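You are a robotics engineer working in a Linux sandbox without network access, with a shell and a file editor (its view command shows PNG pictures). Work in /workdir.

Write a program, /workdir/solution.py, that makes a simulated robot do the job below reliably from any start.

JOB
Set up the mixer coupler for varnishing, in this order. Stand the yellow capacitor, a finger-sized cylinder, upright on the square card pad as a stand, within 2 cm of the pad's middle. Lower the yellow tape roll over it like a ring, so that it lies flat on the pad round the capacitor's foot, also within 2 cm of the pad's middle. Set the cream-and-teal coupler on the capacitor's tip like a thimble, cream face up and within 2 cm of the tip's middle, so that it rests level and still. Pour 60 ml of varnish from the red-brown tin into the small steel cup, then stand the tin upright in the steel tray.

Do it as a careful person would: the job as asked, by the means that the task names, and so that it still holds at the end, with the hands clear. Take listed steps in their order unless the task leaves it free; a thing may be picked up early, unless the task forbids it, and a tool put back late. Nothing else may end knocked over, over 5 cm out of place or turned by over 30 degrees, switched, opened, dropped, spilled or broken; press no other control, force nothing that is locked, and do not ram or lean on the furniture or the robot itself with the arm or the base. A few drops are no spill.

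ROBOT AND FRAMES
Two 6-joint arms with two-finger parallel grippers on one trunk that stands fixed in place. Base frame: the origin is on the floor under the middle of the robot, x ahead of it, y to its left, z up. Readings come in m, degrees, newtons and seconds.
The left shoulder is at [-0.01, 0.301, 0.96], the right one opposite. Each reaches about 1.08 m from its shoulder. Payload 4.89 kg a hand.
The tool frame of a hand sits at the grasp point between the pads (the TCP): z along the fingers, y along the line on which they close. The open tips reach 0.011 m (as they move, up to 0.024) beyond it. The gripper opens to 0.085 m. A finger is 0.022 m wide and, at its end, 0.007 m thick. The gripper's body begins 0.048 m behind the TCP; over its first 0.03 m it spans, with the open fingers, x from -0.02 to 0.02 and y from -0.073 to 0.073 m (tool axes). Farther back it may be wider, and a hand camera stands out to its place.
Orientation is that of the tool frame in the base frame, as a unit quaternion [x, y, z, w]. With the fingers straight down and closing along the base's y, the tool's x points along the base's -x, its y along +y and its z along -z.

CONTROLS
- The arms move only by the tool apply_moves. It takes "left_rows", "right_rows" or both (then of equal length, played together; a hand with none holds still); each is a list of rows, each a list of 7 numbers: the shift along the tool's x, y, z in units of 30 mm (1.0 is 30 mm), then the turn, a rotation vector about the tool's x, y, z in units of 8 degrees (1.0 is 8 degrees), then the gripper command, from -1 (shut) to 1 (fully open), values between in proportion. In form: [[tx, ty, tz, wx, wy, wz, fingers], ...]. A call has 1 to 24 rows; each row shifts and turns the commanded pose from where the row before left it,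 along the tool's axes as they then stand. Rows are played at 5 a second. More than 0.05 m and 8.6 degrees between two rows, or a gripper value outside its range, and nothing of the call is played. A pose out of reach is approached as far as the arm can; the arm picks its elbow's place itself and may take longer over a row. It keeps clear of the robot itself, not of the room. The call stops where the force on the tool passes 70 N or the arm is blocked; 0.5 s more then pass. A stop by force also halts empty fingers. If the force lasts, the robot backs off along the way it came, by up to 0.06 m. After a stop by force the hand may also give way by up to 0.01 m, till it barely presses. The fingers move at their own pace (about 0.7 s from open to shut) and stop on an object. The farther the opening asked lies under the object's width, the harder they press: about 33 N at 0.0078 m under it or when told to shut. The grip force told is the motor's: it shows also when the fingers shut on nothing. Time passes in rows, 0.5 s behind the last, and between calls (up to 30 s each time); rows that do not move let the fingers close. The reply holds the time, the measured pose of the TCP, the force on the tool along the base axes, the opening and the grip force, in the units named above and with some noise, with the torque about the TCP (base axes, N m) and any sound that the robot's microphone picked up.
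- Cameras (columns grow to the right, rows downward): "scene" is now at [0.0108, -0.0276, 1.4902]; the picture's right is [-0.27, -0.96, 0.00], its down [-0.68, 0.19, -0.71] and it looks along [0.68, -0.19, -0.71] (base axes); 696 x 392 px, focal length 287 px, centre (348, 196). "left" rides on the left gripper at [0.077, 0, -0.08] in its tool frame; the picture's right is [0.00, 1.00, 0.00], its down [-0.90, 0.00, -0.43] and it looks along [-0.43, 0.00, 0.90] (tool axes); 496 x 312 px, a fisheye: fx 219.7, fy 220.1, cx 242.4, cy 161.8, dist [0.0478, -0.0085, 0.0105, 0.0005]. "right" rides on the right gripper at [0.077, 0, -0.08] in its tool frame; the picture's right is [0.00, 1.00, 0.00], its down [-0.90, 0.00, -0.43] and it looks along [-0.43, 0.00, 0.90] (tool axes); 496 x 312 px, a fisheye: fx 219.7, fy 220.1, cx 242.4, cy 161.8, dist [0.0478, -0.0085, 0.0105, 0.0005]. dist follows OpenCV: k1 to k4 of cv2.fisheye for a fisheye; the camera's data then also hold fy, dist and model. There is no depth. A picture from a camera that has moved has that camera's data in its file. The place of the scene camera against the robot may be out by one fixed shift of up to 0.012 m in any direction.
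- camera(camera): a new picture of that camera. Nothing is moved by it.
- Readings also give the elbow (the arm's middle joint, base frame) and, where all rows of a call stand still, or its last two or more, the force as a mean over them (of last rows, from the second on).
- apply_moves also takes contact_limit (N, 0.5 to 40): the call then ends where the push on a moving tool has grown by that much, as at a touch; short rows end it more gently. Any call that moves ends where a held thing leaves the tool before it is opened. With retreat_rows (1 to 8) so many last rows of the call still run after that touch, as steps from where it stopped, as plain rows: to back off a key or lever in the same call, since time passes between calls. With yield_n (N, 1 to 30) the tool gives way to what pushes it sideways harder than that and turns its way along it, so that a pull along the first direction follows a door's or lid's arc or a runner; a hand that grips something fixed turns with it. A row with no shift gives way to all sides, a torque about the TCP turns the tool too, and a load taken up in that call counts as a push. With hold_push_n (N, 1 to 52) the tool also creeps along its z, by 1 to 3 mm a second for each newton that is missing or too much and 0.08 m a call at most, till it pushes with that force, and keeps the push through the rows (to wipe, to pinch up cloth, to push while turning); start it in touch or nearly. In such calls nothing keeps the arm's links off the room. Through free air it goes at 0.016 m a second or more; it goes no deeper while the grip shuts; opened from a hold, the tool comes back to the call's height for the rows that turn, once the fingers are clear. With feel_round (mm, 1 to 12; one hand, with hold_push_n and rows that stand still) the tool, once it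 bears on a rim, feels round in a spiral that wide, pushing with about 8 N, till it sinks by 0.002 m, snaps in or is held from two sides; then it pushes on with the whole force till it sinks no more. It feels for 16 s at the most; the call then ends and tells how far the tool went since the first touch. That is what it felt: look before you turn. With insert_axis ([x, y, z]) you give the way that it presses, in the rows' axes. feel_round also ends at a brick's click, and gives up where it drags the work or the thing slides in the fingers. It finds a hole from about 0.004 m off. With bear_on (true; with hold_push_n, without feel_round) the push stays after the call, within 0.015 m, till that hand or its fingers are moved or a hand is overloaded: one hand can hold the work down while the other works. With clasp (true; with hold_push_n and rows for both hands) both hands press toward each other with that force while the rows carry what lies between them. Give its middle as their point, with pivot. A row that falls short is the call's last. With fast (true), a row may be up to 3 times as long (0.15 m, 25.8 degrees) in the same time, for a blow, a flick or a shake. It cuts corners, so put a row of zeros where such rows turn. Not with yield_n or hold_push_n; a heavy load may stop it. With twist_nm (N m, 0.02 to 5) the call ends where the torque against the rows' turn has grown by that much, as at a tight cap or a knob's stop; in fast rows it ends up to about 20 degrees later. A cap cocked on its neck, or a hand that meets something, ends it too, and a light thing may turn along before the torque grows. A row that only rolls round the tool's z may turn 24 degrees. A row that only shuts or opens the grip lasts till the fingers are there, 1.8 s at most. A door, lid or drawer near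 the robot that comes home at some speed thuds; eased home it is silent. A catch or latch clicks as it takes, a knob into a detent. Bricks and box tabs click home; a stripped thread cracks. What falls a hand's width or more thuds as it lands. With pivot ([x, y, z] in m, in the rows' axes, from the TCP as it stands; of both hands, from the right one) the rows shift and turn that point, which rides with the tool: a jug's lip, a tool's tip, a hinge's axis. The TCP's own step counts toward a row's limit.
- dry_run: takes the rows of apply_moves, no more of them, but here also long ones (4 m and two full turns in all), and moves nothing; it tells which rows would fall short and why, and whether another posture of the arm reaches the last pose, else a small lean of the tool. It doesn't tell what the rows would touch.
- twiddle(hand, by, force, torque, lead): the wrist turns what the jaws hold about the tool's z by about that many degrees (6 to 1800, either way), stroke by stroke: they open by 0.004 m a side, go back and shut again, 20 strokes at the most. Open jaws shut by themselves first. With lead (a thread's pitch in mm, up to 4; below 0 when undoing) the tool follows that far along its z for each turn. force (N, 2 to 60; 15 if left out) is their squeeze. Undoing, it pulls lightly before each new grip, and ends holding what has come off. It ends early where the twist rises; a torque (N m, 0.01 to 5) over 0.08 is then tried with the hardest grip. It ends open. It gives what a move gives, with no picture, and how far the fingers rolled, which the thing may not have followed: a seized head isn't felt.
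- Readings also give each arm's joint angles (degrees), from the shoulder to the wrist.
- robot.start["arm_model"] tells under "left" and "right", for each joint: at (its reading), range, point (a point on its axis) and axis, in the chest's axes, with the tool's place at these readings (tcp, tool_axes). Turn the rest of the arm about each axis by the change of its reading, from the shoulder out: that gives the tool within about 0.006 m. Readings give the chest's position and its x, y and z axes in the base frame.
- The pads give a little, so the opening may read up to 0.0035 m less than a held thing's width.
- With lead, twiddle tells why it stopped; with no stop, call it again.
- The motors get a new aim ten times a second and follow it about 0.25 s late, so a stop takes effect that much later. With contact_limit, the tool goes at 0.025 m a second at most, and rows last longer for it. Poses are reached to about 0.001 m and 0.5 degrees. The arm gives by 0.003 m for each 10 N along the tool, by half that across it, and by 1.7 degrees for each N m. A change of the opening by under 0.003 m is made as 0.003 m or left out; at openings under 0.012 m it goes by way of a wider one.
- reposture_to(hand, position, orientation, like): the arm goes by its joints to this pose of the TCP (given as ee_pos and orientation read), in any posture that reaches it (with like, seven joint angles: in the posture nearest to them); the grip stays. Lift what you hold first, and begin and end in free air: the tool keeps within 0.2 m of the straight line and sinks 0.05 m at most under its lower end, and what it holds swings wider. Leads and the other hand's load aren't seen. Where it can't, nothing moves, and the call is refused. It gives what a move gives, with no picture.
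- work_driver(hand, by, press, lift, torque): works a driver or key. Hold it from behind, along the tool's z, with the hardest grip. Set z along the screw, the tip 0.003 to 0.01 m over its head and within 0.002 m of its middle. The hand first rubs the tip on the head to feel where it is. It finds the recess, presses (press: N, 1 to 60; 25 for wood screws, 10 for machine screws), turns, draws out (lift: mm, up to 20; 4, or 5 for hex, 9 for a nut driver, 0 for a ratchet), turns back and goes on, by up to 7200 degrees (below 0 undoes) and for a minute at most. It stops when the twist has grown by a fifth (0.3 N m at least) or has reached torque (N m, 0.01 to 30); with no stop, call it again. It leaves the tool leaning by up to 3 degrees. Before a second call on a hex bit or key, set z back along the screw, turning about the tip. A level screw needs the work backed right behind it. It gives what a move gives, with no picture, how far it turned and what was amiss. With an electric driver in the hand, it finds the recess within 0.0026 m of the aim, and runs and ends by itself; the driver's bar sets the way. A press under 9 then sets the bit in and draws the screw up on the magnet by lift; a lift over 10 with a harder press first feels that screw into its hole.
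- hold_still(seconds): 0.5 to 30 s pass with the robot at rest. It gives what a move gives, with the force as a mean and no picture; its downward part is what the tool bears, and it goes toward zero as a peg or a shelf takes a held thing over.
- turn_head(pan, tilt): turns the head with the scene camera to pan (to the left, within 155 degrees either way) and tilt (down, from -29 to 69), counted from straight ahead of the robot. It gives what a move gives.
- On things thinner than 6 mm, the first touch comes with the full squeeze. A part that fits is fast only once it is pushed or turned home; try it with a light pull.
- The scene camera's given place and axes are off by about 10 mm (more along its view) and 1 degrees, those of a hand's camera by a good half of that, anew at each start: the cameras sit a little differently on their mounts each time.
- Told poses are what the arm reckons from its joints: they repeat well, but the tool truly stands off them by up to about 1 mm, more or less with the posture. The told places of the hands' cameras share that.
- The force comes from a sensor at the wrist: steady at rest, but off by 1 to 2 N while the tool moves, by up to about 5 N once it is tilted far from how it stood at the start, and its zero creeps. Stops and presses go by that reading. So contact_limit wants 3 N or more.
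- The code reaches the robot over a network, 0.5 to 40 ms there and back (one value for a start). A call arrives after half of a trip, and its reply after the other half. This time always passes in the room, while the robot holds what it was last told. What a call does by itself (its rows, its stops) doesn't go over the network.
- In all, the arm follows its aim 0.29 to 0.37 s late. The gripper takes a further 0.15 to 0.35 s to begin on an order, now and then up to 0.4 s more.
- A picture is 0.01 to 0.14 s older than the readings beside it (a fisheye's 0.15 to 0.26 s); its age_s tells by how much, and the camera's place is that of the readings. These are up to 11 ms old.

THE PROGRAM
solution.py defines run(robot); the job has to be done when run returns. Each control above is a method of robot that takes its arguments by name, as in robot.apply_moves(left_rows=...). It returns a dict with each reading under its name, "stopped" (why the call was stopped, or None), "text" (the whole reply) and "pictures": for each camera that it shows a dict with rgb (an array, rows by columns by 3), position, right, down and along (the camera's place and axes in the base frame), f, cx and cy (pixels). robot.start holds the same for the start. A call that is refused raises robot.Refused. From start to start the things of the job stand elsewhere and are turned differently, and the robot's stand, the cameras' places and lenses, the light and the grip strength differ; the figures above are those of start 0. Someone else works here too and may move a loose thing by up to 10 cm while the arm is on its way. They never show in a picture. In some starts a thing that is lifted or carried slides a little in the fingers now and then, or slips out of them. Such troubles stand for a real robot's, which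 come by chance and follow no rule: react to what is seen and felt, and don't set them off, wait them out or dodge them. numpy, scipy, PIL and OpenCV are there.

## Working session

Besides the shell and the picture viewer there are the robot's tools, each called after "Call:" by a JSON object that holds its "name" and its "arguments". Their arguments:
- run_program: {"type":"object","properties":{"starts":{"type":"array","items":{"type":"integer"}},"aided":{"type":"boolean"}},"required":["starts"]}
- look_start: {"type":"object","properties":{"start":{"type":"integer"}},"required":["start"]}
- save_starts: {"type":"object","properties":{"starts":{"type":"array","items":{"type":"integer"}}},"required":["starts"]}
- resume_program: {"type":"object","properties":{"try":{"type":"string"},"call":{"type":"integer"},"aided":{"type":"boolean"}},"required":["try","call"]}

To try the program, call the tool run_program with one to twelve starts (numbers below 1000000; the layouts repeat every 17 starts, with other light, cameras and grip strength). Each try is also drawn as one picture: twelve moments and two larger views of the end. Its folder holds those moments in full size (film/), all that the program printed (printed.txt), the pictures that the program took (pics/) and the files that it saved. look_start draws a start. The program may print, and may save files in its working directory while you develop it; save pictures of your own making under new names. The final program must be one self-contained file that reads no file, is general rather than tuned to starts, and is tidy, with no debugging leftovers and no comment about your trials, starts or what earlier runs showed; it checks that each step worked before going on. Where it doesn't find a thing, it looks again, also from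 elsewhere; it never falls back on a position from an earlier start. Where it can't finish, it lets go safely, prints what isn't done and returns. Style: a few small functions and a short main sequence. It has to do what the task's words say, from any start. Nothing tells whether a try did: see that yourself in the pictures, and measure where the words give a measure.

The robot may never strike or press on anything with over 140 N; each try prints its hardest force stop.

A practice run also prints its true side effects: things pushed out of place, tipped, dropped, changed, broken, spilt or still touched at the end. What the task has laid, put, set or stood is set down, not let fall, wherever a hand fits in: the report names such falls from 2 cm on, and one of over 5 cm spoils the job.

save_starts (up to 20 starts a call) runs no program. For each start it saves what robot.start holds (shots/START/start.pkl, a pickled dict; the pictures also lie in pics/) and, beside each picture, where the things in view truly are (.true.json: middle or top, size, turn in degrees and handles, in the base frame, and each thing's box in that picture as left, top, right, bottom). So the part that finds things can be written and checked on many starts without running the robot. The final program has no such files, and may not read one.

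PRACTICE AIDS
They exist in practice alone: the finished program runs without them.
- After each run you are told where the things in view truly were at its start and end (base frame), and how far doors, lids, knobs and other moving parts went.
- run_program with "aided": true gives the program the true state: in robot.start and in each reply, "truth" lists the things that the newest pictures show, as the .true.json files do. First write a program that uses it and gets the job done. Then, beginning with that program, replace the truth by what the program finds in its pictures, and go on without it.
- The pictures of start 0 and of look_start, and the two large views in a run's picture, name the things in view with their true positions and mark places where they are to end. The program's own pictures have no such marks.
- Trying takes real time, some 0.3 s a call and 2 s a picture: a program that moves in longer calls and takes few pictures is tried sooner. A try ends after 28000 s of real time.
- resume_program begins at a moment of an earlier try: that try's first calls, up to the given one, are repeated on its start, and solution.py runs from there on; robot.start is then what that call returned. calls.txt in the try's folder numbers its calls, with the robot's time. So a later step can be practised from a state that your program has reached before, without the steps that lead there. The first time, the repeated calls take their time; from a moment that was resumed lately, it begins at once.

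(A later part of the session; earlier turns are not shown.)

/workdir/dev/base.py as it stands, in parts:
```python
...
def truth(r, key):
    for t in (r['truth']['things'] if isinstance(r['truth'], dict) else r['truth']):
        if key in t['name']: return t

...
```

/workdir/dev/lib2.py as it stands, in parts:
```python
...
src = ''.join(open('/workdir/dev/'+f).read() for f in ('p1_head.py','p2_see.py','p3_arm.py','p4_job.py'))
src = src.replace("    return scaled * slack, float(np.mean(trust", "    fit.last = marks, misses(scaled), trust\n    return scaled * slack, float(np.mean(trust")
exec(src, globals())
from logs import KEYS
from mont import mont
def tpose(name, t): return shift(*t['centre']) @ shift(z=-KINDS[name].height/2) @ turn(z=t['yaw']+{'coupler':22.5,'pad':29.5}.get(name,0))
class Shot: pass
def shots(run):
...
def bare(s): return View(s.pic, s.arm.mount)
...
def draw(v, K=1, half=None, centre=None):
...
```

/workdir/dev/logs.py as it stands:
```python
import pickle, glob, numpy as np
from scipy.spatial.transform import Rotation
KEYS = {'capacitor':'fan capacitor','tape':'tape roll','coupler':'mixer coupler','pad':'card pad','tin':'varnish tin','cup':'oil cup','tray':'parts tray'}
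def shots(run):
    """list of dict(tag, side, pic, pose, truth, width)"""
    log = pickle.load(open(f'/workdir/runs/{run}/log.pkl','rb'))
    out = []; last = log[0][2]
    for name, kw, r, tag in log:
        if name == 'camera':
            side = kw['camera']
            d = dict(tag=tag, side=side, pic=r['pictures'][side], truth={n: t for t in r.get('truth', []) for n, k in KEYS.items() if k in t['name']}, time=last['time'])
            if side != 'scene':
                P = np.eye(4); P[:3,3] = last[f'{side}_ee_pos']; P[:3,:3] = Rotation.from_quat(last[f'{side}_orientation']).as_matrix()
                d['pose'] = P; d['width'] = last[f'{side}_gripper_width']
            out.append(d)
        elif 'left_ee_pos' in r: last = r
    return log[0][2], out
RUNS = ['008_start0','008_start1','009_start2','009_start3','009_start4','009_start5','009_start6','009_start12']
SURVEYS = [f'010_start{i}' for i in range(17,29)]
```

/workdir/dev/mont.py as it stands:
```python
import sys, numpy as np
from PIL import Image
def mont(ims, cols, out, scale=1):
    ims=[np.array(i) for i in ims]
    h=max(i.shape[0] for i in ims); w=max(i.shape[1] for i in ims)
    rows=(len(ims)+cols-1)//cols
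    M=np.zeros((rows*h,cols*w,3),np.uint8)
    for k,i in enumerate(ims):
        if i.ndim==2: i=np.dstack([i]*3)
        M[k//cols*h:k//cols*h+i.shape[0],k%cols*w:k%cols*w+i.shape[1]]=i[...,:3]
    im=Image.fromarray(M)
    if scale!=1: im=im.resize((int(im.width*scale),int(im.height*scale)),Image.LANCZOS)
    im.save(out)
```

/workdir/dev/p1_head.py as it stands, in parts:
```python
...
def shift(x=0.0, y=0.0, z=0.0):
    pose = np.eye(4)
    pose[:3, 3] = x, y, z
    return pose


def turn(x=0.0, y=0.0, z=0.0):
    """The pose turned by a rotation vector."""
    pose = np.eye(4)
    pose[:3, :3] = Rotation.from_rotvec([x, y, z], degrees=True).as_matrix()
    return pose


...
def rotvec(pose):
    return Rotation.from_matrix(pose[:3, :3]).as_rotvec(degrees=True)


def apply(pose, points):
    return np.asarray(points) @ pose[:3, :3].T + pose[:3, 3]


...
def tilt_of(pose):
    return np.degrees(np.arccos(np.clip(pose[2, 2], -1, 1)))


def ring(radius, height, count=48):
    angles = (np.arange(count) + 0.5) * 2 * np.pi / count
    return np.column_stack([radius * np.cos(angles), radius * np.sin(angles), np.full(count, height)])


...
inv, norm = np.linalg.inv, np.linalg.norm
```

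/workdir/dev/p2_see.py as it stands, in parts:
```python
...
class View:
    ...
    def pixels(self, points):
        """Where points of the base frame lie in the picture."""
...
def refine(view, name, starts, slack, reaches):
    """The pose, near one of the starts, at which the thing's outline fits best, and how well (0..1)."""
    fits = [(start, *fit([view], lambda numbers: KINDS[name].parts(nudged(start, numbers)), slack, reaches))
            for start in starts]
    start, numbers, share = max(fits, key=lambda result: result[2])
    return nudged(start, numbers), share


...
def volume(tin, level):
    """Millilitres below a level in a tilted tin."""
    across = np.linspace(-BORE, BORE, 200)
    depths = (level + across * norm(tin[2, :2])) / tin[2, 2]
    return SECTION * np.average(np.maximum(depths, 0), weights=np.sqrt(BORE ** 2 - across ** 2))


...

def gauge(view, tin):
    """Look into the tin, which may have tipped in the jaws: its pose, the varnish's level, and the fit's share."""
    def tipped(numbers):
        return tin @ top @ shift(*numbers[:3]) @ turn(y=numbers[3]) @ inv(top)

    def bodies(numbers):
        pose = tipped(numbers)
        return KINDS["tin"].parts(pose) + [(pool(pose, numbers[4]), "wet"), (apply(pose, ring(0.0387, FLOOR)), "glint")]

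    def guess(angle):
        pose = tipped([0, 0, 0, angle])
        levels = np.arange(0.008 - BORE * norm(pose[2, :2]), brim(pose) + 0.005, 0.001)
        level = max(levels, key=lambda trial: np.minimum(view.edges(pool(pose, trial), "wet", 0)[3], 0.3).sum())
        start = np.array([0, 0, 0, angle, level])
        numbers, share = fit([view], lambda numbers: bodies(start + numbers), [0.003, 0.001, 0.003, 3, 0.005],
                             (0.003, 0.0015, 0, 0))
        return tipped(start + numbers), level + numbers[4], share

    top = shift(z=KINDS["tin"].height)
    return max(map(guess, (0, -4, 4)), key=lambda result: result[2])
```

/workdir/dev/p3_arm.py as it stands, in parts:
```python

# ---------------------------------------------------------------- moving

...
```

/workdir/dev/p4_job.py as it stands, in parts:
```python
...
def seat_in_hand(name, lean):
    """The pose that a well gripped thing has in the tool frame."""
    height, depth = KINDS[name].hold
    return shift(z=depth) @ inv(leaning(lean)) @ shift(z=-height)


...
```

Call:
{"name": "run_program", "arguments": {"starts": [7,8,9,10,11,12,13,14,15,16,3,4], "aided": true}}

```text
start 7: the program ran to its end; ended at 312 s after 194 calls; force stops 0; side effects: none; picture: runs/014_start7/film.png
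truly, at the start (base frame, m): 2.25 microfarad fan capacitor middle [0.832, -0.348, 0.786], turned -113.0 degrees; corrugated card pad middle [0.736, -0.212, 0.761], turned 60.0 degrees; insulating tape roll middle [0.867, -0.489, 0.769], turned 137.0 degrees; mixer coupler middle [0.661, -0.393, 0.773], turned -16.0 degrees; varnish tin middle [0.638, -0.072, 0.792], turned -38.0 degrees; steel oil cup middle [0.792, -0.057, 0.783], turned 106.0 degrees; steel parts tray middle [0.751, 0.283, 0.777], turned -168.0 degrees
truly, at the end (base frame, m): 2.25 microfarad fan capacitor middle [0.736, -0.21, 0.789], turned -114.0 degrees; corrugated card pad middle [0.736, -0.212, 0.761], turned 60.0 degrees; insulating tape roll middle [0.737, -0.209, 0.772], turned 136.0 degrees; mixer coupler middle [0.736, -0.21, 0.828], turned -17.0 degrees; varnish tin middle [0.75, 0.286, 0.796], turned 3.0 degrees; steel oil cup middle [0.792, -0.057, 0.783], turned 106.0 degrees; steel parts tray middle [0.751, 0.283, 0.777], turned -169.0 degrees
truly, parts that move: stator shaft slides from 0 (shut) to 10 (open) mm: 0 at the start, 0 to 0 on the way, 0 at the end; blue motor shaft turns from 0 (shut) to 360 (open) degrees: -0 at the start, -0 to -0 on the way, -0 at the end; sound bar power key slides from 0 (shut) to 2 (open) mm: -0 at the start, -0 to -0 on the way, -0 at the end
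Done.

start 8: the program ran to its end; ended at 356 s after 211 calls; force stops 0; side effects: none; picture: runs/014_start8/film.png
truly, at the start (base frame, m): 2.25 microfarad fan capacitor middle [0.815, -0.492, 0.786], turned -124.0 degrees; corrugated card pad middle [0.748, -0.09, 0.761], turned 171.0 degrees; insulating tape roll middle [0.741, -0.551, 0.769], turned 165.0 degrees; mixer coupler middle [0.635, -0.012, 0.773], turned 125.0 degrees; varnish tin middle [0.745, 0.281, 0.792], turned -65.0 degrees; steel oil cup middle [0.74, 0.066, 0.783], turned -159.0 degrees; steel parts tray middle [0.805, 0.497, 0.777], turned 125.0 degrees
truly, at the end (base frame, m): 2.25 microfarad fan capacitor middle [0.747, -0.09, 0.789], turned -124.0 degrees; corrugated card pad middle [0.748, -0.09, 0.761], turned 171.0 degrees; insulating tape roll middle [0.747, -0.089, 0.772], turned 166.0 degrees; mixer coupler middle [0.747, -0.09, 0.828], turned 127.0 degrees; varnish tin middle [0.806, 0.501, 0.796], turned -59.0 degrees; steel oil cup middle [0.74, 0.066, 0.783], turned -159.0 degrees; steel parts tray middle [0.805, 0.497, 0.777], turned 125.0 degrees
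truly, parts that move: stator shaft slides from 0 (shut) to 10 (open) mm: 0 at the start, 0 to 0 on the way, 0 at the end; blue motor shaft turns from 0 (shut) to 360 (open) degrees: -0 at the start, -0 to -0 on the way, -0 at the end; sound bar power key slides from 0 (shut) to 2 (open) mm: -0 at the start, -0 to -0 on the way, -0 at the end
Done.

start 9: the program ran to its end; ended at 314 s after 197 calls; force stops 0; side effects: none; picture: runs/014_start9/film.png
truly, at the start (base frame, m): 2.25 microfarad fan capacitor middle [0.83, -0.567, 0.786], turned -98.0 degrees; corrugated card pad middle [0.764, -0.267, 0.761], turned 82.0 degrees; insulating tape roll middle [0.676, -0.547, 0.769], turned -78.0 degrees; mixer coupler middle [0.603, -0.533, 0.773], turned 5.0 degrees; varnish tin middle [0.699, 0.091, 0.792], turned -171.0 degrees; steel oil cup middle [0.575, 0.082, 0.783], turned 173.0 degrees; steel parts tray middle [0.682, 0.338, 0.777], turned -121.0 degrees
truly, at the end (base frame, m): 2.25 microfarad fan capacitor middle [0.765, -0.265, 0.789], turned -98.0 degrees; corrugated card pad middle [0.765, -0.267, 0.761], turned 82.0 degrees; insulating tape roll middle [0.765, -0.264, 0.772], turned -67.0 degrees; mixer coupler middle [0.764, -0.265, 0.828], turned 6.0 degrees; varnish tin middle [0.681, 0.341, 0.796], turned -171.0 degrees; steel oil cup middle [0.575, 0.082, 0.783], turned 173.0 degrees; steel parts tray middle [0.682, 0.338, 0.777], turned -121.0 degrees
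truly, parts that move: stator shaft slides from 0 (shut) to 10 (open) mm: 0 at the start, 0 to 0 on the way, 0 at the end; blue motor shaft turns from 0 (shut) to 360 (open) degrees: -0 at the start, -0 to -0 on the way, -0 at the end; sound bar power key slides from 0 (shut) to 2 (open) mm: -0 at the start, -0 to -0 on the way, -0 at the end
Done.

start 10: the program ran to its end; ended at 384 s after 237 calls; force stops 0; side effects: none; picture: runs/014_start10/film.png
truly, at the start (base frame, m): 2.25 microfarad fan capacitor middle [0.791, -0.528, 0.786], turned -116.0 degrees; corrugated card pad middle [0.653, -0.087, 0.761], turned 98.0 degrees; insulating tape roll middle [0.631, -0.496, 0.769], turned -169.0 degrees; mixer coupler middle [0.768, -0.46, 0.773], turned -145.0 degrees; varnish tin middle [0.874, 0.231, 0.792], turned 7.0 degrees; steel oil cup middle [0.621, 0.06, 0.783], turned -48.0 degrees; steel parts tray middle [0.678, 0.478, 0.777], turned -151.0 degrees
truly, at the end (base frame, m): 2.25 microfarad fan capacitor middle [0.653, -0.084, 0.789], turned -102.0 degrees; corrugated card pad middle [0.653, -0.087, 0.761], turned 98.0 degrees; insulating tape roll middle [0.654, -0.083, 0.772], turned -169.0 degrees; mixer coupler middle [0.654, -0.083, 0.828], turned -128.0 degrees; varnish tin middle [0.68, 0.482, 0.796], turned 4.0 degrees; steel oil cup middle [0.621, 0.06, 0.783], turned -48.0 degrees; steel parts tray middle [0.678, 0.478, 0.777], turned -151.0 degrees
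truly, parts that move: stator shaft slides from 0 (shut) to 10 (open) mm: 0 at the start, 0 to 0 on the way, 0 at the end; blue motor shaft turns from 0 (shut) to 360 (open) degrees: -0 at the start, -0 to -0 on the way, -0 at the end; sound bar power key slides from 0 (shut) to 2 (open) mm: -0 at the start, -0 to -0 on the way, -0 at the end
 43    73 ** MOVED capacitor [-59.   9.   0.] tilt 0
 45    74 ** MOVED capacitor [-35.   6.   0.] tilt 0
Done.

start 11: the program ran to its end; ended at 357 s after 226 calls; force stops 0; side effects: none; picture: runs/014_start11/film.png
truly, at the start (base frame, m): 2.25 microfarad fan capacitor middle [0.61, -0.225, 0.786], turned -32.0 degrees; corrugated card pad middle [0.732, -0.173, 0.761], turned -107.0 degrees; insulating tape roll middle [0.616, -0.446, 0.769], turned -143.0 degrees; mixer coupler middle [0.756, -0.292, 0.773], turned -159.0 degrees; varnish tin middle [0.763, 0.155, 0.792], turned 1.0 degrees; steel oil cup middle [0.639, 0.006, 0.783], turned -50.0 degrees; steel parts tray middle [0.772, 0.432, 0.777], turned 72.0 degrees
truly, at the end (base frame, m): 2.25 microfarad fan capacitor middle [0.734, -0.174, 0.789], turned -32.0 degrees; corrugated card pad middle [0.732, -0.173, 0.761], turned -107.0 degrees; insulating tape roll middle [0.734, -0.174, 0.772], turned -138.0 degrees; mixer coupler middle [0.733, -0.174, 0.828], turned -158.0 degrees; varnish tin middle [0.771, 0.433, 0.796], turned 1.0 degrees; steel oil cup middle [0.639, 0.006, 0.783], turned -50.0 degrees; steel parts tray middle [0.772, 0.432, 0.777], turned 72.0 degrees
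truly, parts that move: stator shaft slides from 0 (shut) to 10 (open) mm: 0 at the start, 0 to 0 on the way, 0 at the end; sound bar power key slides from 0 (shut) to 2 (open) mm: -0 at the start, -0 to -0 on the way, -0 at the end
Done.

start 12: the program ran to its end; ended at 347 s after 220 calls; force stops 0; side effects: none; picture: runs/014_start12/film.png
truly, at the start (base frame, m): 2.25 microfarad fan capacitor middle [0.864, -0.34, 0.786], turned -148.0 degrees; corrugated card pad middle [0.704, -0.274, 0.761], turned 31.0 degrees; insulating tape roll middle [0.948, -0.537, 0.769], turned 105.0 degrees; mixer coupler middle [0.679, -0.113, 0.773], turned 51.0 degrees; varnish tin middle [0.844, -0.072, 0.792], turned -9.0 degrees; steel oil cup middle [0.685, -0.021, 0.783], turned -60.0 degrees; steel parts tray middle [0.83, 0.294, 0.777], turned -45.0 degrees
truly, at the end (base frame, m): 2.25 microfarad fan capacitor middle [0.704, -0.273, 0.789], turned -148.0 degrees; corrugated card pad middle [0.704, -0.274, 0.761], turned 31.0 degrees; insulating tape roll middle [0.703, -0.274, 0.772], turned 86.0 degrees; mixer coupler middle [0.703, -0.272, 0.828], turned 56.0 degrees; varnish tin middle [0.831, 0.296, 0.796], turned -22.0 degrees; steel oil cup middle [0.685, -0.021, 0.783], turned -60.0 degrees; steel parts tray middle [0.83, 0.294, 0.777], turned -45.0 degrees
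truly, parts that move: stator shaft slides from 0 (shut) to 10 (open) mm: 0 at the start, 0 to 0 on the way, 0 at the end; blue motor shaft turns from 0 (shut) to 360 (open) degrees: -0 at the start, -0 to -0 on the way, -0 at the end; sound bar power key slides from 0 (shut) to 2 (open) mm: -0 at the start, -0 to -0 on the way, -0 at the end
Traceback (most recent call last):
  File "solution.py", line 964, in run
    _job_run(rec)
    ~~~~~~~~^^^^^
  File "solution.py", line 903, in run
    job.finish()
    ~~~~~~~~~~^^
  File "solution.py", line 888, in finish
    self.park(arm)
    ~~~~~~~~~^^^^^
  File "solution.py", line 662, in park
    arm.go(pose)
    ~~~~~~^^^^^^
  File "solution.py", line 474, in go
    self.follow(self.between(self.aim, pose), **pace)
    ~~~~~~~~~~~^^^^^^^^^^^^^^^^^^^^^^^^^^^^^^^^^^^^^^
  File "solution.py", line 471, in follow
    raise Trouble(f"the {self.side} arm was stopped: {why}")
<run_path>.Trouble: the right arm was stopped: the arm fell short
 90   144 ** MOVED tape [-28.  53.   0.] tilt 0

start 13: the program ran to its end; ended at 390 s after 234 calls; force stops 0; side effects: none; picture: runs/014_start13/film.png
truly, at the start (base frame, m): 2.25 microfarad fan capacitor middle [0.628, -0.361, 0.786], turned 55.0 degrees; corrugated card pad middle [0.655, -0.036, 0.761], turned -152.0 degrees; insulating tape roll middle [0.634, -0.491, 0.769], turned -53.0 degrees; mixer coupler middle [0.765, -0.443, 0.773], turned 13.0 degrees; varnish tin middle [0.704, 0.131, 0.792], turned 150.0 degrees; steel oil cup middle [0.816, -0.031, 0.783], turned 161.0 degrees; steel parts tray middle [0.746, 0.494, 0.777], turned -32.0 degrees
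truly, at the end (base frame, m): 2.25 microfarad fan capacitor middle [0.654, -0.038, 0.789], turned 55.0 degrees; corrugated card pad middle [0.655, -0.036, 0.761], turned -152.0 degrees; insulating tape roll middle [0.655, -0.038, 0.772], turned -44.0 degrees; mixer coupler middle [0.654, -0.037, 0.828], turned 13.0 degrees; varnish tin middle [0.747, 0.496, 0.796], turned 138.0 degrees; steel oil cup middle [0.816, -0.031, 0.783], turned 161.0 degrees; steel parts tray middle [0.746, 0.494, 0.777], turned -32.0 degrees
truly, parts that move: stator shaft slides from 0 (shut) to 10 (open) mm: 0 at the start, 0 to 0 on the way, 0 at the end; blue motor shaft turns from 0 (shut) to 360 (open) degrees: -0 at the start, -0 to -0 on the way, -0 at the end; sound bar power key slides from 0 (shut) to 2 (open) mm: -0 at the start, -0 to -0 on the way, -0 at the end
Done.

start 14: the program ran to its end; ended at 353 s after 220 calls; force stops 0; side effects: none; picture: runs/014_start14/film.png
truly, at the start (base frame, m): 2.25 microfarad fan capacitor middle [0.727, -0.261, 0.786], turned -72.0 degrees; corrugated card pad middle [0.741, -0.067, 0.761], turned 3.0 degrees; insulating tape roll middle [0.889, -0.319, 0.769], turned -123.0 degrees; mixer coupler middle [0.67, -0.173, 0.773], turned -128.0 degrees; varnish tin middle [0.682, 0.17, 0.792], turned -167.0 degrees; steel oil cup middle [0.817, 0.197, 0.783], turned -169.0 degrees; steel parts tray middle [0.727, 0.525, 0.777], turned -23.0 degrees; test probe middle [0.918, -0.166, 0.763], turned 0.0 degrees; test probe middle [0.938, -0.173, 0.763], turned 0.0 degrees; stator shaft middle [1.034, -0.29, 0.806], slid to 0.0 (shut 0.0, open 0.01)
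truly, at the end (base frame, m): 2.25 microfarad fan capacitor middle [0.742, -0.065, 0.789], turned -72.0 degrees; corrugated card pad middle [0.741, -0.067, 0.761], turned 3.0 degrees; insulating tape roll middle [0.742, -0.064, 0.772], turned -123.0 degrees; mixer coupler middle [0.741, -0.064, 0.828], turned -129.0 degrees; varnish tin middle [0.729, 0.524, 0.796], turned -166.0 degrees; steel oil cup middle [0.817, 0.197, 0.783], turned -169.0 degrees; steel parts tray middle [0.727, 0.525, 0.777], turned -23.0 degrees
truly, parts that move: stator shaft slides from 0 (shut) to 10 (open) mm: 0 at the start, 0 to 0 on the way, 0 at the end; blue motor shaft turns from 0 (shut) to 360 (open) degrees: -0 at the start, -0 to -0 on the way, -0 at the end; sound bar power key slides from 0 (shut) to 2 (open) mm: -0 at the start, -0 to -0 on the way, -0 at the end
Done.

start 15: the program ran to its end; ended at 353 s after 220 calls; force stops 0; side effects: none; picture: runs/014_start15/film.png
truly, at the start (base frame, m): 2.25 microfarad fan capacitor middle [0.599, -0.262, 0.786], turned -99.0 degrees; corrugated card pad middle [0.621, -0.082, 0.761], turned -70.0 degrees; insulating tape roll middle [0.572, -0.406, 0.769], turned -159.0 degrees; mixer coupler middle [0.694, -0.233, 0.773], turned -91.0 degrees; varnish tin middle [0.614, 0.411, 0.792], turned -86.0 degrees; steel oil cup middle [0.721, 0.167, 0.783], turned 9.0 degrees; steel parts tray middle [0.798, 0.564, 0.777], turned -7.0 degrees
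truly, at the end (base frame, m): 2.25 microfarad fan capacitor middle [0.622, -0.081, 0.789], turned -97.0 degrees; corrugated card pad middle [0.621, -0.082, 0.761], turned -70.0 degrees; insulating tape roll middle [0.622, -0.081, 0.772], turned -159.0 degrees; mixer coupler middle [0.623, -0.08, 0.828], turned -88.0 degrees; varnish tin middle [0.8, 0.562, 0.796], turned -87.0 degrees; steel oil cup middle [0.721, 0.167, 0.783], turned 9.0 degrees; steel parts tray middle [0.798, 0.564, 0.777], turned -7.0 degrees
truly, parts that move: stator shaft slides from 0 (shut) to 10 (open) mm: 0 at the start, 0 to 0 on the way, 0 at the end; blue motor shaft turns from 0 (shut) to 360 (open) degrees: -0 at the start, -0 to -0 on the way, -0 at the end
 43    75 ** MOVED capacitor [ -3. -63.   0.] tilt 0
 45    77 ** MOVED capacitor [ -1. -36.   0.] tilt 0
Done.

start 16: the program ran to its end; ended at 348 s after 214 calls; force stops 0; side effects: none; picture: runs/014_start16/film.png
truly, at the start (base frame, m): 2.25 microfarad fan capacitor middle [0.874, -0.311, 0.786], turned 2.0 degrees; corrugated card pad middle [0.705, -0.206, 0.761], turned -178.0 degrees; insulating tape roll middle [0.876, -0.525, 0.769], turned -63.0 degrees; mixer coupler middle [0.754, -0.349, 0.773], turned 111.0 degrees; varnish tin middle [0.679, 0.075, 0.792], turned 92.0 degrees; steel oil cup middle [0.846, 0.052, 0.783], turned 57.0 degrees; steel parts tray middle [0.824, 0.343, 0.777], turned -29.0 degrees
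truly, at the end (base frame, m): 2.25 microfarad fan capacitor middle [0.704, -0.207, 0.789], turned 2.0 degrees; corrugated card pad middle [0.705, -0.206, 0.761], turned -178.0 degrees; insulating tape roll middle [0.705, -0.207, 0.772], turned -62.0 degrees; mixer coupler middle [0.704, -0.207, 0.828], turned 107.0 degrees; varnish tin middle [0.825, 0.346, 0.796], turned 90.0 degrees; steel oil cup middle [0.846, 0.052, 0.783], turned 57.0 degrees; steel parts tray middle [0.824, 0.343, 0.777], turned -29.0 degrees
truly, parts that move: stator shaft slides from 0 (shut) to 10 (open) mm: 0 at the start, 0 to 0 on the way, 0 at the end; blue motor shaft turns from 0 (shut) to 360 (open) degrees: -0 at the start, -0 to -0 on the way, -0 at the end; sound bar power key slides from 0 (shut) to 2 (open) mm: -0 at the start, -0 to -0 on the way, -0 at the end
Done.

start 3: the program ran to its end; ended at 346 s after 216 calls; force stops 0; side effects: none; picture: runs/014_start3/film.png
truly, at the start (base frame, m): 2.25 microfarad fan capacitor middle [0.742, -0.223, 0.786], turned 22.0 degrees; corrugated card pad middle [0.759, 0.047, 0.761], turned 7.0 degrees; insulating tape roll middle [0.761, -0.306, 0.769], turned -8.0 degrees; mixer coupler middle [0.867, 0.064, 0.773], turned 46.0 degrees; varnish tin middle [0.714, 0.303, 0.792], turned 90.0 degrees; steel oil cup middle [0.834, 0.377, 0.783], turned -21.0 degrees; steel parts tray middle [0.863, 0.603, 0.777], turned 137.0 degrees
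truly, at the end (base frame, m): 2.25 microfarad fan capacitor middle [0.76, 0.047, 0.789], turned 22.0 degrees; corrugated card pad middle [0.759, 0.047, 0.761], turned 7.0 degrees; insulating tape roll middle [0.761, 0.048, 0.772], turned -2.0 degrees; mixer coupler middle [0.761, 0.046, 0.828], turned 48.0 degrees; varnish tin middle [0.864, 0.601, 0.796], turned 86.0 degrees; steel oil cup middle [0.834, 0.377, 0.783], turned -21.0 degrees; steel parts tray middle [0.863, 0.603, 0.777], turned 137.0 degrees
truly, parts that move: stator shaft slides from 0 (shut) to 10 (open) mm: 0 at the start, 0 to 0 on the way, 0 at the end; blue motor shaft turns from 0 (shut) to 360 (open) degrees: -0 at the start, -0 to -0 on the way, -0 at the end; sound bar power key slides from 0 (shut) to 2 (open) mm: -0 at the start, -0 to -0 on the way, -0 at the end
Done.

start 4: the program ran to its end; ended at 369 s after 225 calls; force stops 0; side effects: none; picture: runs/014_start4/film.png
truly, at the start (base frame, m): 2.25 microfarad fan capacitor middle [0.859, -0.259, 0.786], turned 9.0 degrees; corrugated card pad middle [0.637, -0.016, 0.761], turned 5.0 degrees; insulating tape roll middle [0.736, -0.074, 0.769], turned -127.0 degrees; mixer coupler middle [0.683, -0.309, 0.773], turned 149.0 degrees; varnish tin middle [0.86, 0.311, 0.792], turned -171.0 degrees; steel oil cup middle [0.799, 0.177, 0.783], turned -43.0 degrees; steel parts tray middle [0.676, 0.627, 0.777], turned -88.0 degrees
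truly, at the end (base frame, m): 2.25 microfarad fan capacitor middle [0.637, -0.016, 0.789], turned 9.0 degrees; corrugated card pad middle [0.637, -0.016, 0.761], turned 5.0 degrees; insulating tape roll middle [0.638, -0.015, 0.772], turned -128.0 degrees; mixer coupler middle [0.638, -0.016, 0.828], turned 152.0 degrees; varnish tin middle [0.677, 0.627, 0.796], turned -166.0 degrees; steel oil cup middle [0.799, 0.177, 0.783], turned -43.0 degrees; steel parts tray middle [0.676, 0.627, 0.777], turned -88.0 degrees
truly, parts that move: stator shaft slides from 0 (shut) to 10 (open) mm: 0 at the start, 0 to 0 on the way, 0 at the end; blue motor shaft turns from 0 (shut) to 360 (open) degrees: -0 at the start, -0 to -0 on the way, -0 at the end; sound bar power key slides from 0 (shut) to 2 (open) mm: -0 at the start, -0 to -0 on the way, -0 at the end
 45    79 ** MOVED capacitor [32. 62.  0.] tilt 0
Done.
```

```bash
cd /workdir/dev; cat > t_short.py <<'E'
from lib2 import *
import sys
for run in sys.argv[1:]:
    log=pickle.load(open(f'/workdir/runs/{run}/log.pkl','rb'))
    aim={}
    def P(r,s):
        p=shift(*r[s+'_ee_pos']); p[:3,:3]=Rotation.from_quat(r[s+'_orientation']).as_matrix(); return p
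    last=log[0][2]
    for i,(name,kw,r,tag) in enumerate(log):
        if name=='apply_moves':
            s='left' if 'left_rows' in kw else 'right'; p=P(last,s)
            for row in kw[s+'_rows']: p=p@shift(*np.array(row[:3])*.03)@turn(*np.array(row[3:6])*8)
            m=inv(p)@P(r,s)
            if not r['stopped'] and (norm(m[:3,3])>.003 or norm(rotvec(m))>1.2):
                print(run,i,tag,s,len(kw[s+'_rows']),np.round(m[:3,3]*1000,1),np.round(rotvec(m),1),'from',last[s+'_ee_pos'],last[s+'_joint angles'],'to',r[s+'_ee_pos'],r[s+'_joint angles'], r['time']-last['time'], [l for l in r['text'].split('\n') if ':' not in l[:25]])
        if 'left_ee_pos' in r: last=r
E
python t_short.py 012_start4 $(cd ../runs; ls -d 014*); cd ../runs; for r in 014*; do echo $r $(grep gauge $r/out.txt | awk '$10>20{printf "%.0f/%.0f ", $4,$6; k=$12} END{print "keep",k}'); done
```

```text
012_start4 422 survey:tray right 21 [-3.   0.5  0.4] [0.2 0.  0. ] from [0.4793, -0.5494, 1.1] [-34.9, -9.7, 0.0, 105.1, 95.2, 90.0, -35.0] to [0.6209, -0.0, 1.0204] [25.8, 28.6, 0.0, 71.7, 100.1, 90.0, 55.7] 4.899999999999977 ["right joints allow a turn about the tool's z of: [120.0, -230.0]"]
014_start10 161 close_in:cup:tin<pour left 14 [ -5.6  -0.3 -29.4] [ 0.2 -4.8  0.1] from [0.5292, -0.0193, 0.9099] [48.4, 34.4, 0.0, 97.0, 133.6, 143.0, -92.7] to [0.5574, 0.0051, 0.8991] [46.3, 37.7, 0.0, 98.5, 142.1, 148.8, -97.0] 2.6000000000000227 ["left hand out of reach, approached as far as the arm can: row 9 (row 9: the arm would meet the robot's body; short by 0.005 m and 1.0 degrees)", "left joints allow a turn about the tool's z of: [0.0, -130.0]"]
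014_start10 139/218 136/202 141/195 141/181 141/160 142/143 132/128 118/115 105/101 91/90 86/84 80/78 keep 80.9
014_start11 128/233 128/220 130/207 128/192 130/171 131/154 130/142 125/125 112/113 99/100 87/86 76/76 73/72 70/70 keep 70.2
014_start12 159/202 159/187 164/170 159/156 145/140 128/123 115/110 102/97 97/94 keep 99.4
014_start13 132/232 120/216 120/203 121/185 120/169 120/149 122/133 116/115 107/104 105/108 99/96 88/85 79/75 66/63 62/60 62/60 keep 60.5
014_start14 144/222 141/201 144/188 142/173 143/154 139/138 124/121 110/108 97/97 85/84 76/62 keep 83.1
014_start15 158/230 160/215 159/200 161/185 162/175 152/157 138/140 120/124 106/110 102/106 keep 101.3
014_start16 154/218 154/208 152/188 153/176 153/167 148/146 136/130 120/117 105/103 94/94 keep 92.9
014_start3 142/232 144/220 144/207 145/188 146/173 145/158 140/138 125/123 113/111 98/97 86/86 keep 85.4
014_start4 150/230 153/215 151/203 153/184 152/169 153/155 143/140 128/123 113/108 99/96 92/90 keep 91.7
014_start7 163/223 163/211 154/185 162/175 159/159 147/142 133/126 116/113 105/103 100/98 keep 101.7
014_start8 160/201 161/187 164/174 160/158 148/144 131/127 117/113 102/100 keep 100.9
014_start9 161/235 164/222 163/207 163/192 163/172 159/154 145/142 130/127 116/112 103/102 keep 102.9
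```

```bash
cd /workdir/runs; grep -A1 gauge 014_start14/out.txt | tail -14 | cut -c1-130; for r in 014*; do echo $r $(paste -d' ' <(grep -B0 'sight measure' $r/out.txt | awk '{print $NF}') <(grep gauge $r/out.txt | awk '$10>20{print $10}') | awk '{printf "%s:%+.1f ", $1, $2-$1}'); done; grep -n -B3 -A12 "^161" 014_start10/out.txt | cut -c1-140
```

```text
188   298 sight measure<pour cup moved 0.2 share 1.00 err [0, -1, -1] tilt 0 hand 0.96 err [-1, 0, 1] tilt 52
191   302 gauge 85.3 room 83.7 share 0.63 tilt 54.8 keep 83.1
191   302 sight measure<pour cup moved 0.4 share 1.00 err [0, -1, -1] tilt 0 hand 0.91 err [0, 0, 1] tilt 55
194   306 gauge 76.3 room 61.7 share 0.59 tilt 60.6 keep 83.1
194   306 sight measure<pour cup moved 0.4 share 0.99 err [0, -1, -1] tilt 0 hand 0.90 err [0, 0, 2] tilt 55
--
205   321 gauge 71.3 room 322.5 share 0.61 tilt 7.2 keep 83.1
205   321 sight close_in:tray:tin<put:tin tray moved 9.3 share 0.79 err [-2, -2, 0] tilt 0 hand 0.93 err [-1, -1, 1] tilt 6
207   327 gauge 79.1 room 341.9 share 0.72 tilt 2.4 keep 83.1
207   327 sight close_in:tray:tin<put:tin tray moved 3.6 share 0.97 err [2, -1, 0] tilt 0 hand 0.82 err [-1, 0, 1] tilt 2
209   331 gauge 81.1 room 350.2 share 0.70 tilt 0.3 keep 83.1
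209   331 sight close_in:tray:tin<put:tin tray moved nan share 0.00 err [2, -1, 0] tilt 0 hand 0.92 err [-1, 0, 0] tilt 1
211   334 gauge 77.5 room 350.3 share 0.68 tilt 0.2 keep 83.1
211   334 sight close_in:tray:tin<put:tin tray moved nan share 0.00 err [2, -1, 0] tilt 0 hand 0.78 err [0, 0, 1] tilt 0
014_start10 28:+2.3 --:+33.3 31:+3.5 --:+36.8 34:+6.0 --:+42.9 37:+8.5 --:+48.0 40:+10.9 --:+53.4 43:+11.8 --:+56.2 46:-46.0 --:+0.0 48:-48.0 --:+0.0 51:-51.0 --:+0.0 54:-54.0 --:+0.0 55:-55.0 --:+0.0 56:-56.0
014_start11 26:+1.5 --:+29.9 29:+3.4 --:+35.0 32:+6.3 --:+41.0 35:+8.1 --:+46.1 39:+9.4 --:+50.9 41:+13.2 --:+56.7 44:+13.6 --:+58.1 47:-47.0 --:+0.0 49:-49.0 --:+0.0 52:-52.0 --:+0.0 55:-55.0 --:+0.0 57:-57.0 --:+0.0 58:-58.0 --:+0.0 59:-59.0
014_start12 32:+1.2 --:+35.8 35:+3.6 --:+40.8 38:+5.5 --:+46.4 41:+7.9 --:+51.6 44:+8.3 --:+0.0 46:-46.0 --:+0.0 49:-49.0 --:+0.0 52:-52.0 --:+0.0 52:-52.0
014_start13 27:+0.7 --:+30.6 30:+3.1 --:+36.2 33:+5.7 --:+42.0 36:+8.7 --:+48.1 39:+11.3 --:+49.4 42:+9.9 --:+54.4 45:+11.9 --:+60.1 48:+13.1 --:+60.9 50:-50.0 --:+0.0 49:-49.0 --:+0.0 52:-52.0 --:+0.0 54:-54.0 --:+0.0 57:-57.0 --:+0.0 60:-60.0 --:+0.0 61:-61.0 --:+0.0 61:-61.0
014_start14 29:+0.5 --:+33.4 32:+3.7 --:+38.1 35:+6.1 --:+43.8 38:+8.9 --:+49.5 41:+10.6 --:+54.8 44:+16.6 --:+0.0 47:-47.0 --:+0.0 50:-50.0 --:+0.0 52:-52.0 --:+0.0 55:-55.0 --:+0.0 55:-55.0
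014_start15 27:+1.1 --:+31.0 31:+2.6 --:+36.2 33:+4.7 --:+40.6 37:+6.4 --:+46.2 38:+11.0 --:+49.8 42:-42.0 --:+0.0 44:-44.0 --:+0.0 47:-47.0 --:+0.0 50:-50.0 --:+0.0 51:-51.0
014_start16 29:+1.3 --:+32.1 31:+4.7 --:+37.7 35:+4.1 --:+42.3 37:+8.1 --:+47.5 39:+11.4 --:+52.3 42:-42.0 --:+0.0 45:-45.0 --:+0.0 48:-48.0 --:+0.0 51:-51.0 --:+0.0 53:-53.0
014_start3 26:+1.6 --:+30.1 29:+3.4 --:+35.6 32:+6.1 --:+40.5 35:+8.8 --:+46.4 38:+10.9 --:+51.7 41:+13.1 --:+0.0 44:-44.0 --:+0.0 47:-47.0 --:+0.0 49:-49.0 --:+0.0 52:-52.0 --:+0.0 54:-54.0
014_start4 26:+2.0 --:+31.0 29:+4.0 --:+36.4 32:+6.6 --:+40.9 35:+8.5 --:+46.5 38:+11.3 --:+52.0 41:+12.2 --:+0.0 44:-44.0 --:+0.0 47:-47.0 --:+0.0 50:-50.0 --:+0.0 52:-52.0 --:+0.0 53:-53.0
014_start7 28:+1.3 --:+31.7 31:+5.2 --:+37.7 34:+6.3 --:+43.0 37:+8.8 --:+48.4 40:+10.5 --:+51.5 43:-43.0 --:+0.0 46:-46.0 --:+0.0 49:-49.0 --:+0.0 51:-51.0 --:+0.0 52:-52.0
014_start8 32:+1.5 --:+35.9 35:+2.9 --:+40.5 37:+5.7 --:+45.8 40:+8.5 --:+51.0 43:-43.0 --:+0.0 46:-46.0 --:+0.0 49:-49.0 --:+0.0 51:-51.0
014_start9 26:+1.1 --:+29.6 29:+3.4 --:+35.1 32:+6.2 --:+41.1 35:+8.0 --:+45.7 38:+10.6 --:+50.7 41:-41.0 --:+0.0 43:-43.0 --:+0.0 46:-46.0 --:+0.0 49:-49.0 --:+0.0 51:-51.0
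85-158   259 sight close_in:cup:tin<pour cup moved 4.2 share 0.81 err [4, 0, -1] tilt 0 hand 0.82 err [0, 0, 2] tilt 0
86-160   264 gauge 146.1 room 309.4 share 0.62 tilt 10.4 keep 0.0
87-160   264 sight close_in:cup:tin<pour cup moved nan share 0.00 err [4, 0, -1] tilt 0 hand 0.88 err [0, -1, 2] tilt 8
88:161   266 touch, left 29.9
89-162   266 gauge 121.9 room 288.9 share 0.56 tilt 15.3 keep 0.0
90-162   266 sight close_in:cup:tin<pour cup moved nan share 0.00 err [4, 0, -1] tilt 0 hand 0.85 err [0, 0, 2] tilt 14
91-164   270 plan left tin cup [ 0. 40.]
92-166   271 gauge 114.6 room 333.6 share 0.57 tilt 4.4 keep 0.0
93-166   271 sight close_in:cup:tin<pour cup moved 0.2 share 0.78 err [4, 0, -1] tilt 0 hand 0.83 err [1, -1, 1] tilt 1
94-168   275 gauge 116.7 room 349.6 share 0.58 tilt 0.4 keep 0.0
95-168   275 sight close_in:cup:tin<pour cup moved 1.5 share 1.00 err [4, 2, -1] tilt 0 hand 0.87 err [0, 0, 2] tilt 3
96-170   279 gauge 129.2 room 332.6 share 0.63 tilt 4.7 keep 0.0
97-170   279 sight close_in:cup:tin<pour cup moved nan share 0.00 err [4, 2, -1] tilt 0 hand 0.91 err [0, 0, 2] tilt 3
98-172   281 gauge 117.6 room 317.8 share 0.61 tilt 8.4 keep 0.0
99-172   281 sight close_in:cup:tin<pour cup moved nan share 0.00 err [4, 2, -1] tilt 0 hand 0.89 err [0, -1, 2] tilt 8
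100-178   294 gauge 138.9 room 218.3 share 0.62 tilt 30.3 keep 0.0
```

```bash
cd /workdir/dev; cat > t_seat.py <<'E'
from lib2 import *
for run in sys.argv[1:]:
    S = shots(run); o=[]
    for i,s in S.items():
        if s.arm.held!='tin': continue
        t=s.truth['tin']; P=s.arm.pose; nom=P@seat_in_hand('tin',45)
        c=apply(inv(P),t['centre'])-apply(seat_in_hand('tin',45),[0,0,.0325])
        o.append(f"{i}: nom {tilt_of(nom):.0f} true {t['tilt']} est {rotvec(inv(seat_in_hand('tin',45))@s.arm.seat)[1]:.0f} {np.round(c*1000).astype(int).tolist()}")
    print(run,' | '.join(o[:14]+o[-5:]))
E
python t_seat.py 014_start10 014_start14 014_start13; cat > t_v.py <<'E'
from lib2 import *
S = shots('014_start14'); s=S[194]; v=bare(s); P=s.arm.pose
q,sh=refine(v,'tin',[shift(z=-sag)@P@s.arm.seat for sag in (0,.004,.008)],(.003,.001,.003,0,0,0),(.003,.0015,0))
import re
src2=src[src.index('def gauge'):src.index('# ---------------------------------------------------------------- moving')].replace('return max(map(guess, (0, -4, 4)), key=lambda result: result[2])','return [(guess(a), draw(view,3,100)) for a in (0,-4,4)]')
exec(src2)
R=gauge(v,q)
for (p,l,sh),im in R: print(round(tilt_of(p),1), round(volume(p,l),1), round(sh,3))
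mont([im for _,im in R],3,'/tmp/m.png',.85)
E
python t_v.py
```

```text
014_start10 158: nom 0 true 0 est 0 [0, 0, 0] | 160: nom 8 true 8 est 8 [0, 0, 0] | 162: nom 14 true 14 est 19 [0, 0, 0] | 166: nom 1 true 1 est -1 [1, -1, -1] | 168: nom 3 true 3 est 3 [0, 0, 0] | 170: nom 4 true 3 est 4 [0, 0, 0] | 172: nom 9 true 8 est 8 [0, 0, 0] | 178: nom 28 true 28 est 0 [0, 0, -1] | 181: nom 31 true 31 est 3 [0, 0, -1] | 184: nom 34 true 34 est 3 [0, 0, -1] | 187: nom 37 true 37 est 1 [1, -1, -1] | 190: nom 40 true 40 est 0 [0, 0, 0] | 193: nom 43 true 43 est 1 [0, -1, -1] | 196: nom 45 true 46 est 0 [0, -1, -1] | 211: nom 56 true 56 est -0 [0, -1, 0] | 222: nom 0 true 0 est 0 [0, 0, -1] | 224: nom 1 true 1 est 2 [0, -1, -1] | 226: nom 1 true 1 est 1 [0, 0, -1] | 228: nom 1 true 1 est 1 [0, -1, 0]
014_start14 150: nom 0 true 0 est 0 [-1, 0, 0] | 152: nom 0 true 1 est -0 [-1, 1, 0] | 154: nom 1 true 1 est 1 [-1, 0, 0] | 156: nom 3 true 3 est -4 [-1, 1, 0] | 158: nom 3 true 3 est 3 [-2, 0, 0] | 164: nom 29 true 29 est -1 [-1, 0, 0] | 167: nom 32 true 32 est 0 [-1, 0, 0] | 170: nom 35 true 35 est 1 [-1, 0, 0] | 173: nom 38 true 38 est 0 [-1, 1, 0] | 176: nom 41 true 41 est -0 [-1, 0, 0] | 179: nom 44 true 44 est -0 [-1, 1, 0] | 182: nom 47 true 47 est -0 [0, 0, 0] | 185: nom 50 true 50 est -0 [-1, 0, 0] | 188: nom 52 true 52 est -0 [-1, 0, 0] | 194: nom 55 true 55 est -0 [-1, 0, 1] | 205: nom 6 true 6 est 6 [-1, 0, 0] | 207: nom 2 true 2 est -1 [-1, 0, 1] | 209: nom 1 true 1 est 1 [-1, 0, 0] | 211: nom 0 true 0 est 0 [-1, 0, 0]
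014_start13 150: nom 0 true 0 est 0 [-1, 1, 0] | 152: nom 1 true 1 est 2 [-1, 0, 0] | 154: nom 1 true 1 est 1 [-1, 0, -1] | 156: nom 1 true 1 est 1 [-1, 1, -1] | 162: nom 27 true 27 est 1 [-1, 0, 0] | 165: nom 30 true 30 est 1 [-1, 0, 0] | 168: nom 33 true 33 est 1 [-2, 0, 0] | 171: nom 36 true 36 est 0 [-1, 0, 1] | 174: nom 39 true 39 est 0 [-1, 0, 1] | 177: nom 42 true 42 est -0 [-1, 0, 1] | 180: nom 45 true 45 est 0 [-1, -1, 1] | 183: nom 48 true 48 est -0 [-1, -1, 1] | 186: nom 50 true 50 est 0 [-2, 0, 1] | 189: nom 53 true 49 est 0 [-1, 0, 3] | 207: nom 65 true 61 est -5 [-1, -1, 3] | 219: nom 5 true 0 est -5 [-1, 0, 2] | 221: nom 4 true 1 est -4 [-1, 0, 2] | 223: nom 5 true 0 est -4 [-1, 0, 2] | 225: nom 4 true 0 est -4 [0, 1, 2]
55.0 82.6 0.582
54.9 82.6 0.577
60.6 76.3 0.587
```

```bash
cd /workdir/dev; cp /tmp/m.png /tmp/m0.png; cat > t_v.py <<'E'
from lib2 import *
ims=[]
for run,i in (('014_start10',158),('014_start10',160),('014_start14',203+2),('014_start14',154),('014_start13',152),('014_start7',0)):
    S = shots(run); s=S.get(i) or [s for s in S.values() if s.arm.held=='tin'][1]; v=bare(s); P=s.arm.pose
    q,sh=refine(v,'tin',[shift(z=-sag)@P@seat_in_hand('tin',45) for sag in (0,.004,.008)],(.003,.001,.003,0,0,0),(.003,.0015,0))
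    im=cv2.resize(s.pic['rgb'],None,fx=3,fy=3,interpolation=cv2.INTER_CUBIC)
    for r,z in ((.0427,.065),(.0405,.0025+.026),(.0387,.0025)):
        for p in v.pixels(apply(q,ring(r,z))): cv2.circle(im,tuple(np.int32((p+.5)*3)),1,(255,0,0),-1)
    ims.append(im[380:936,460:1000])
mont(ims,3,'/tmp/m.png',.9)
E
python t_v.py
```

```text
(no output)
```

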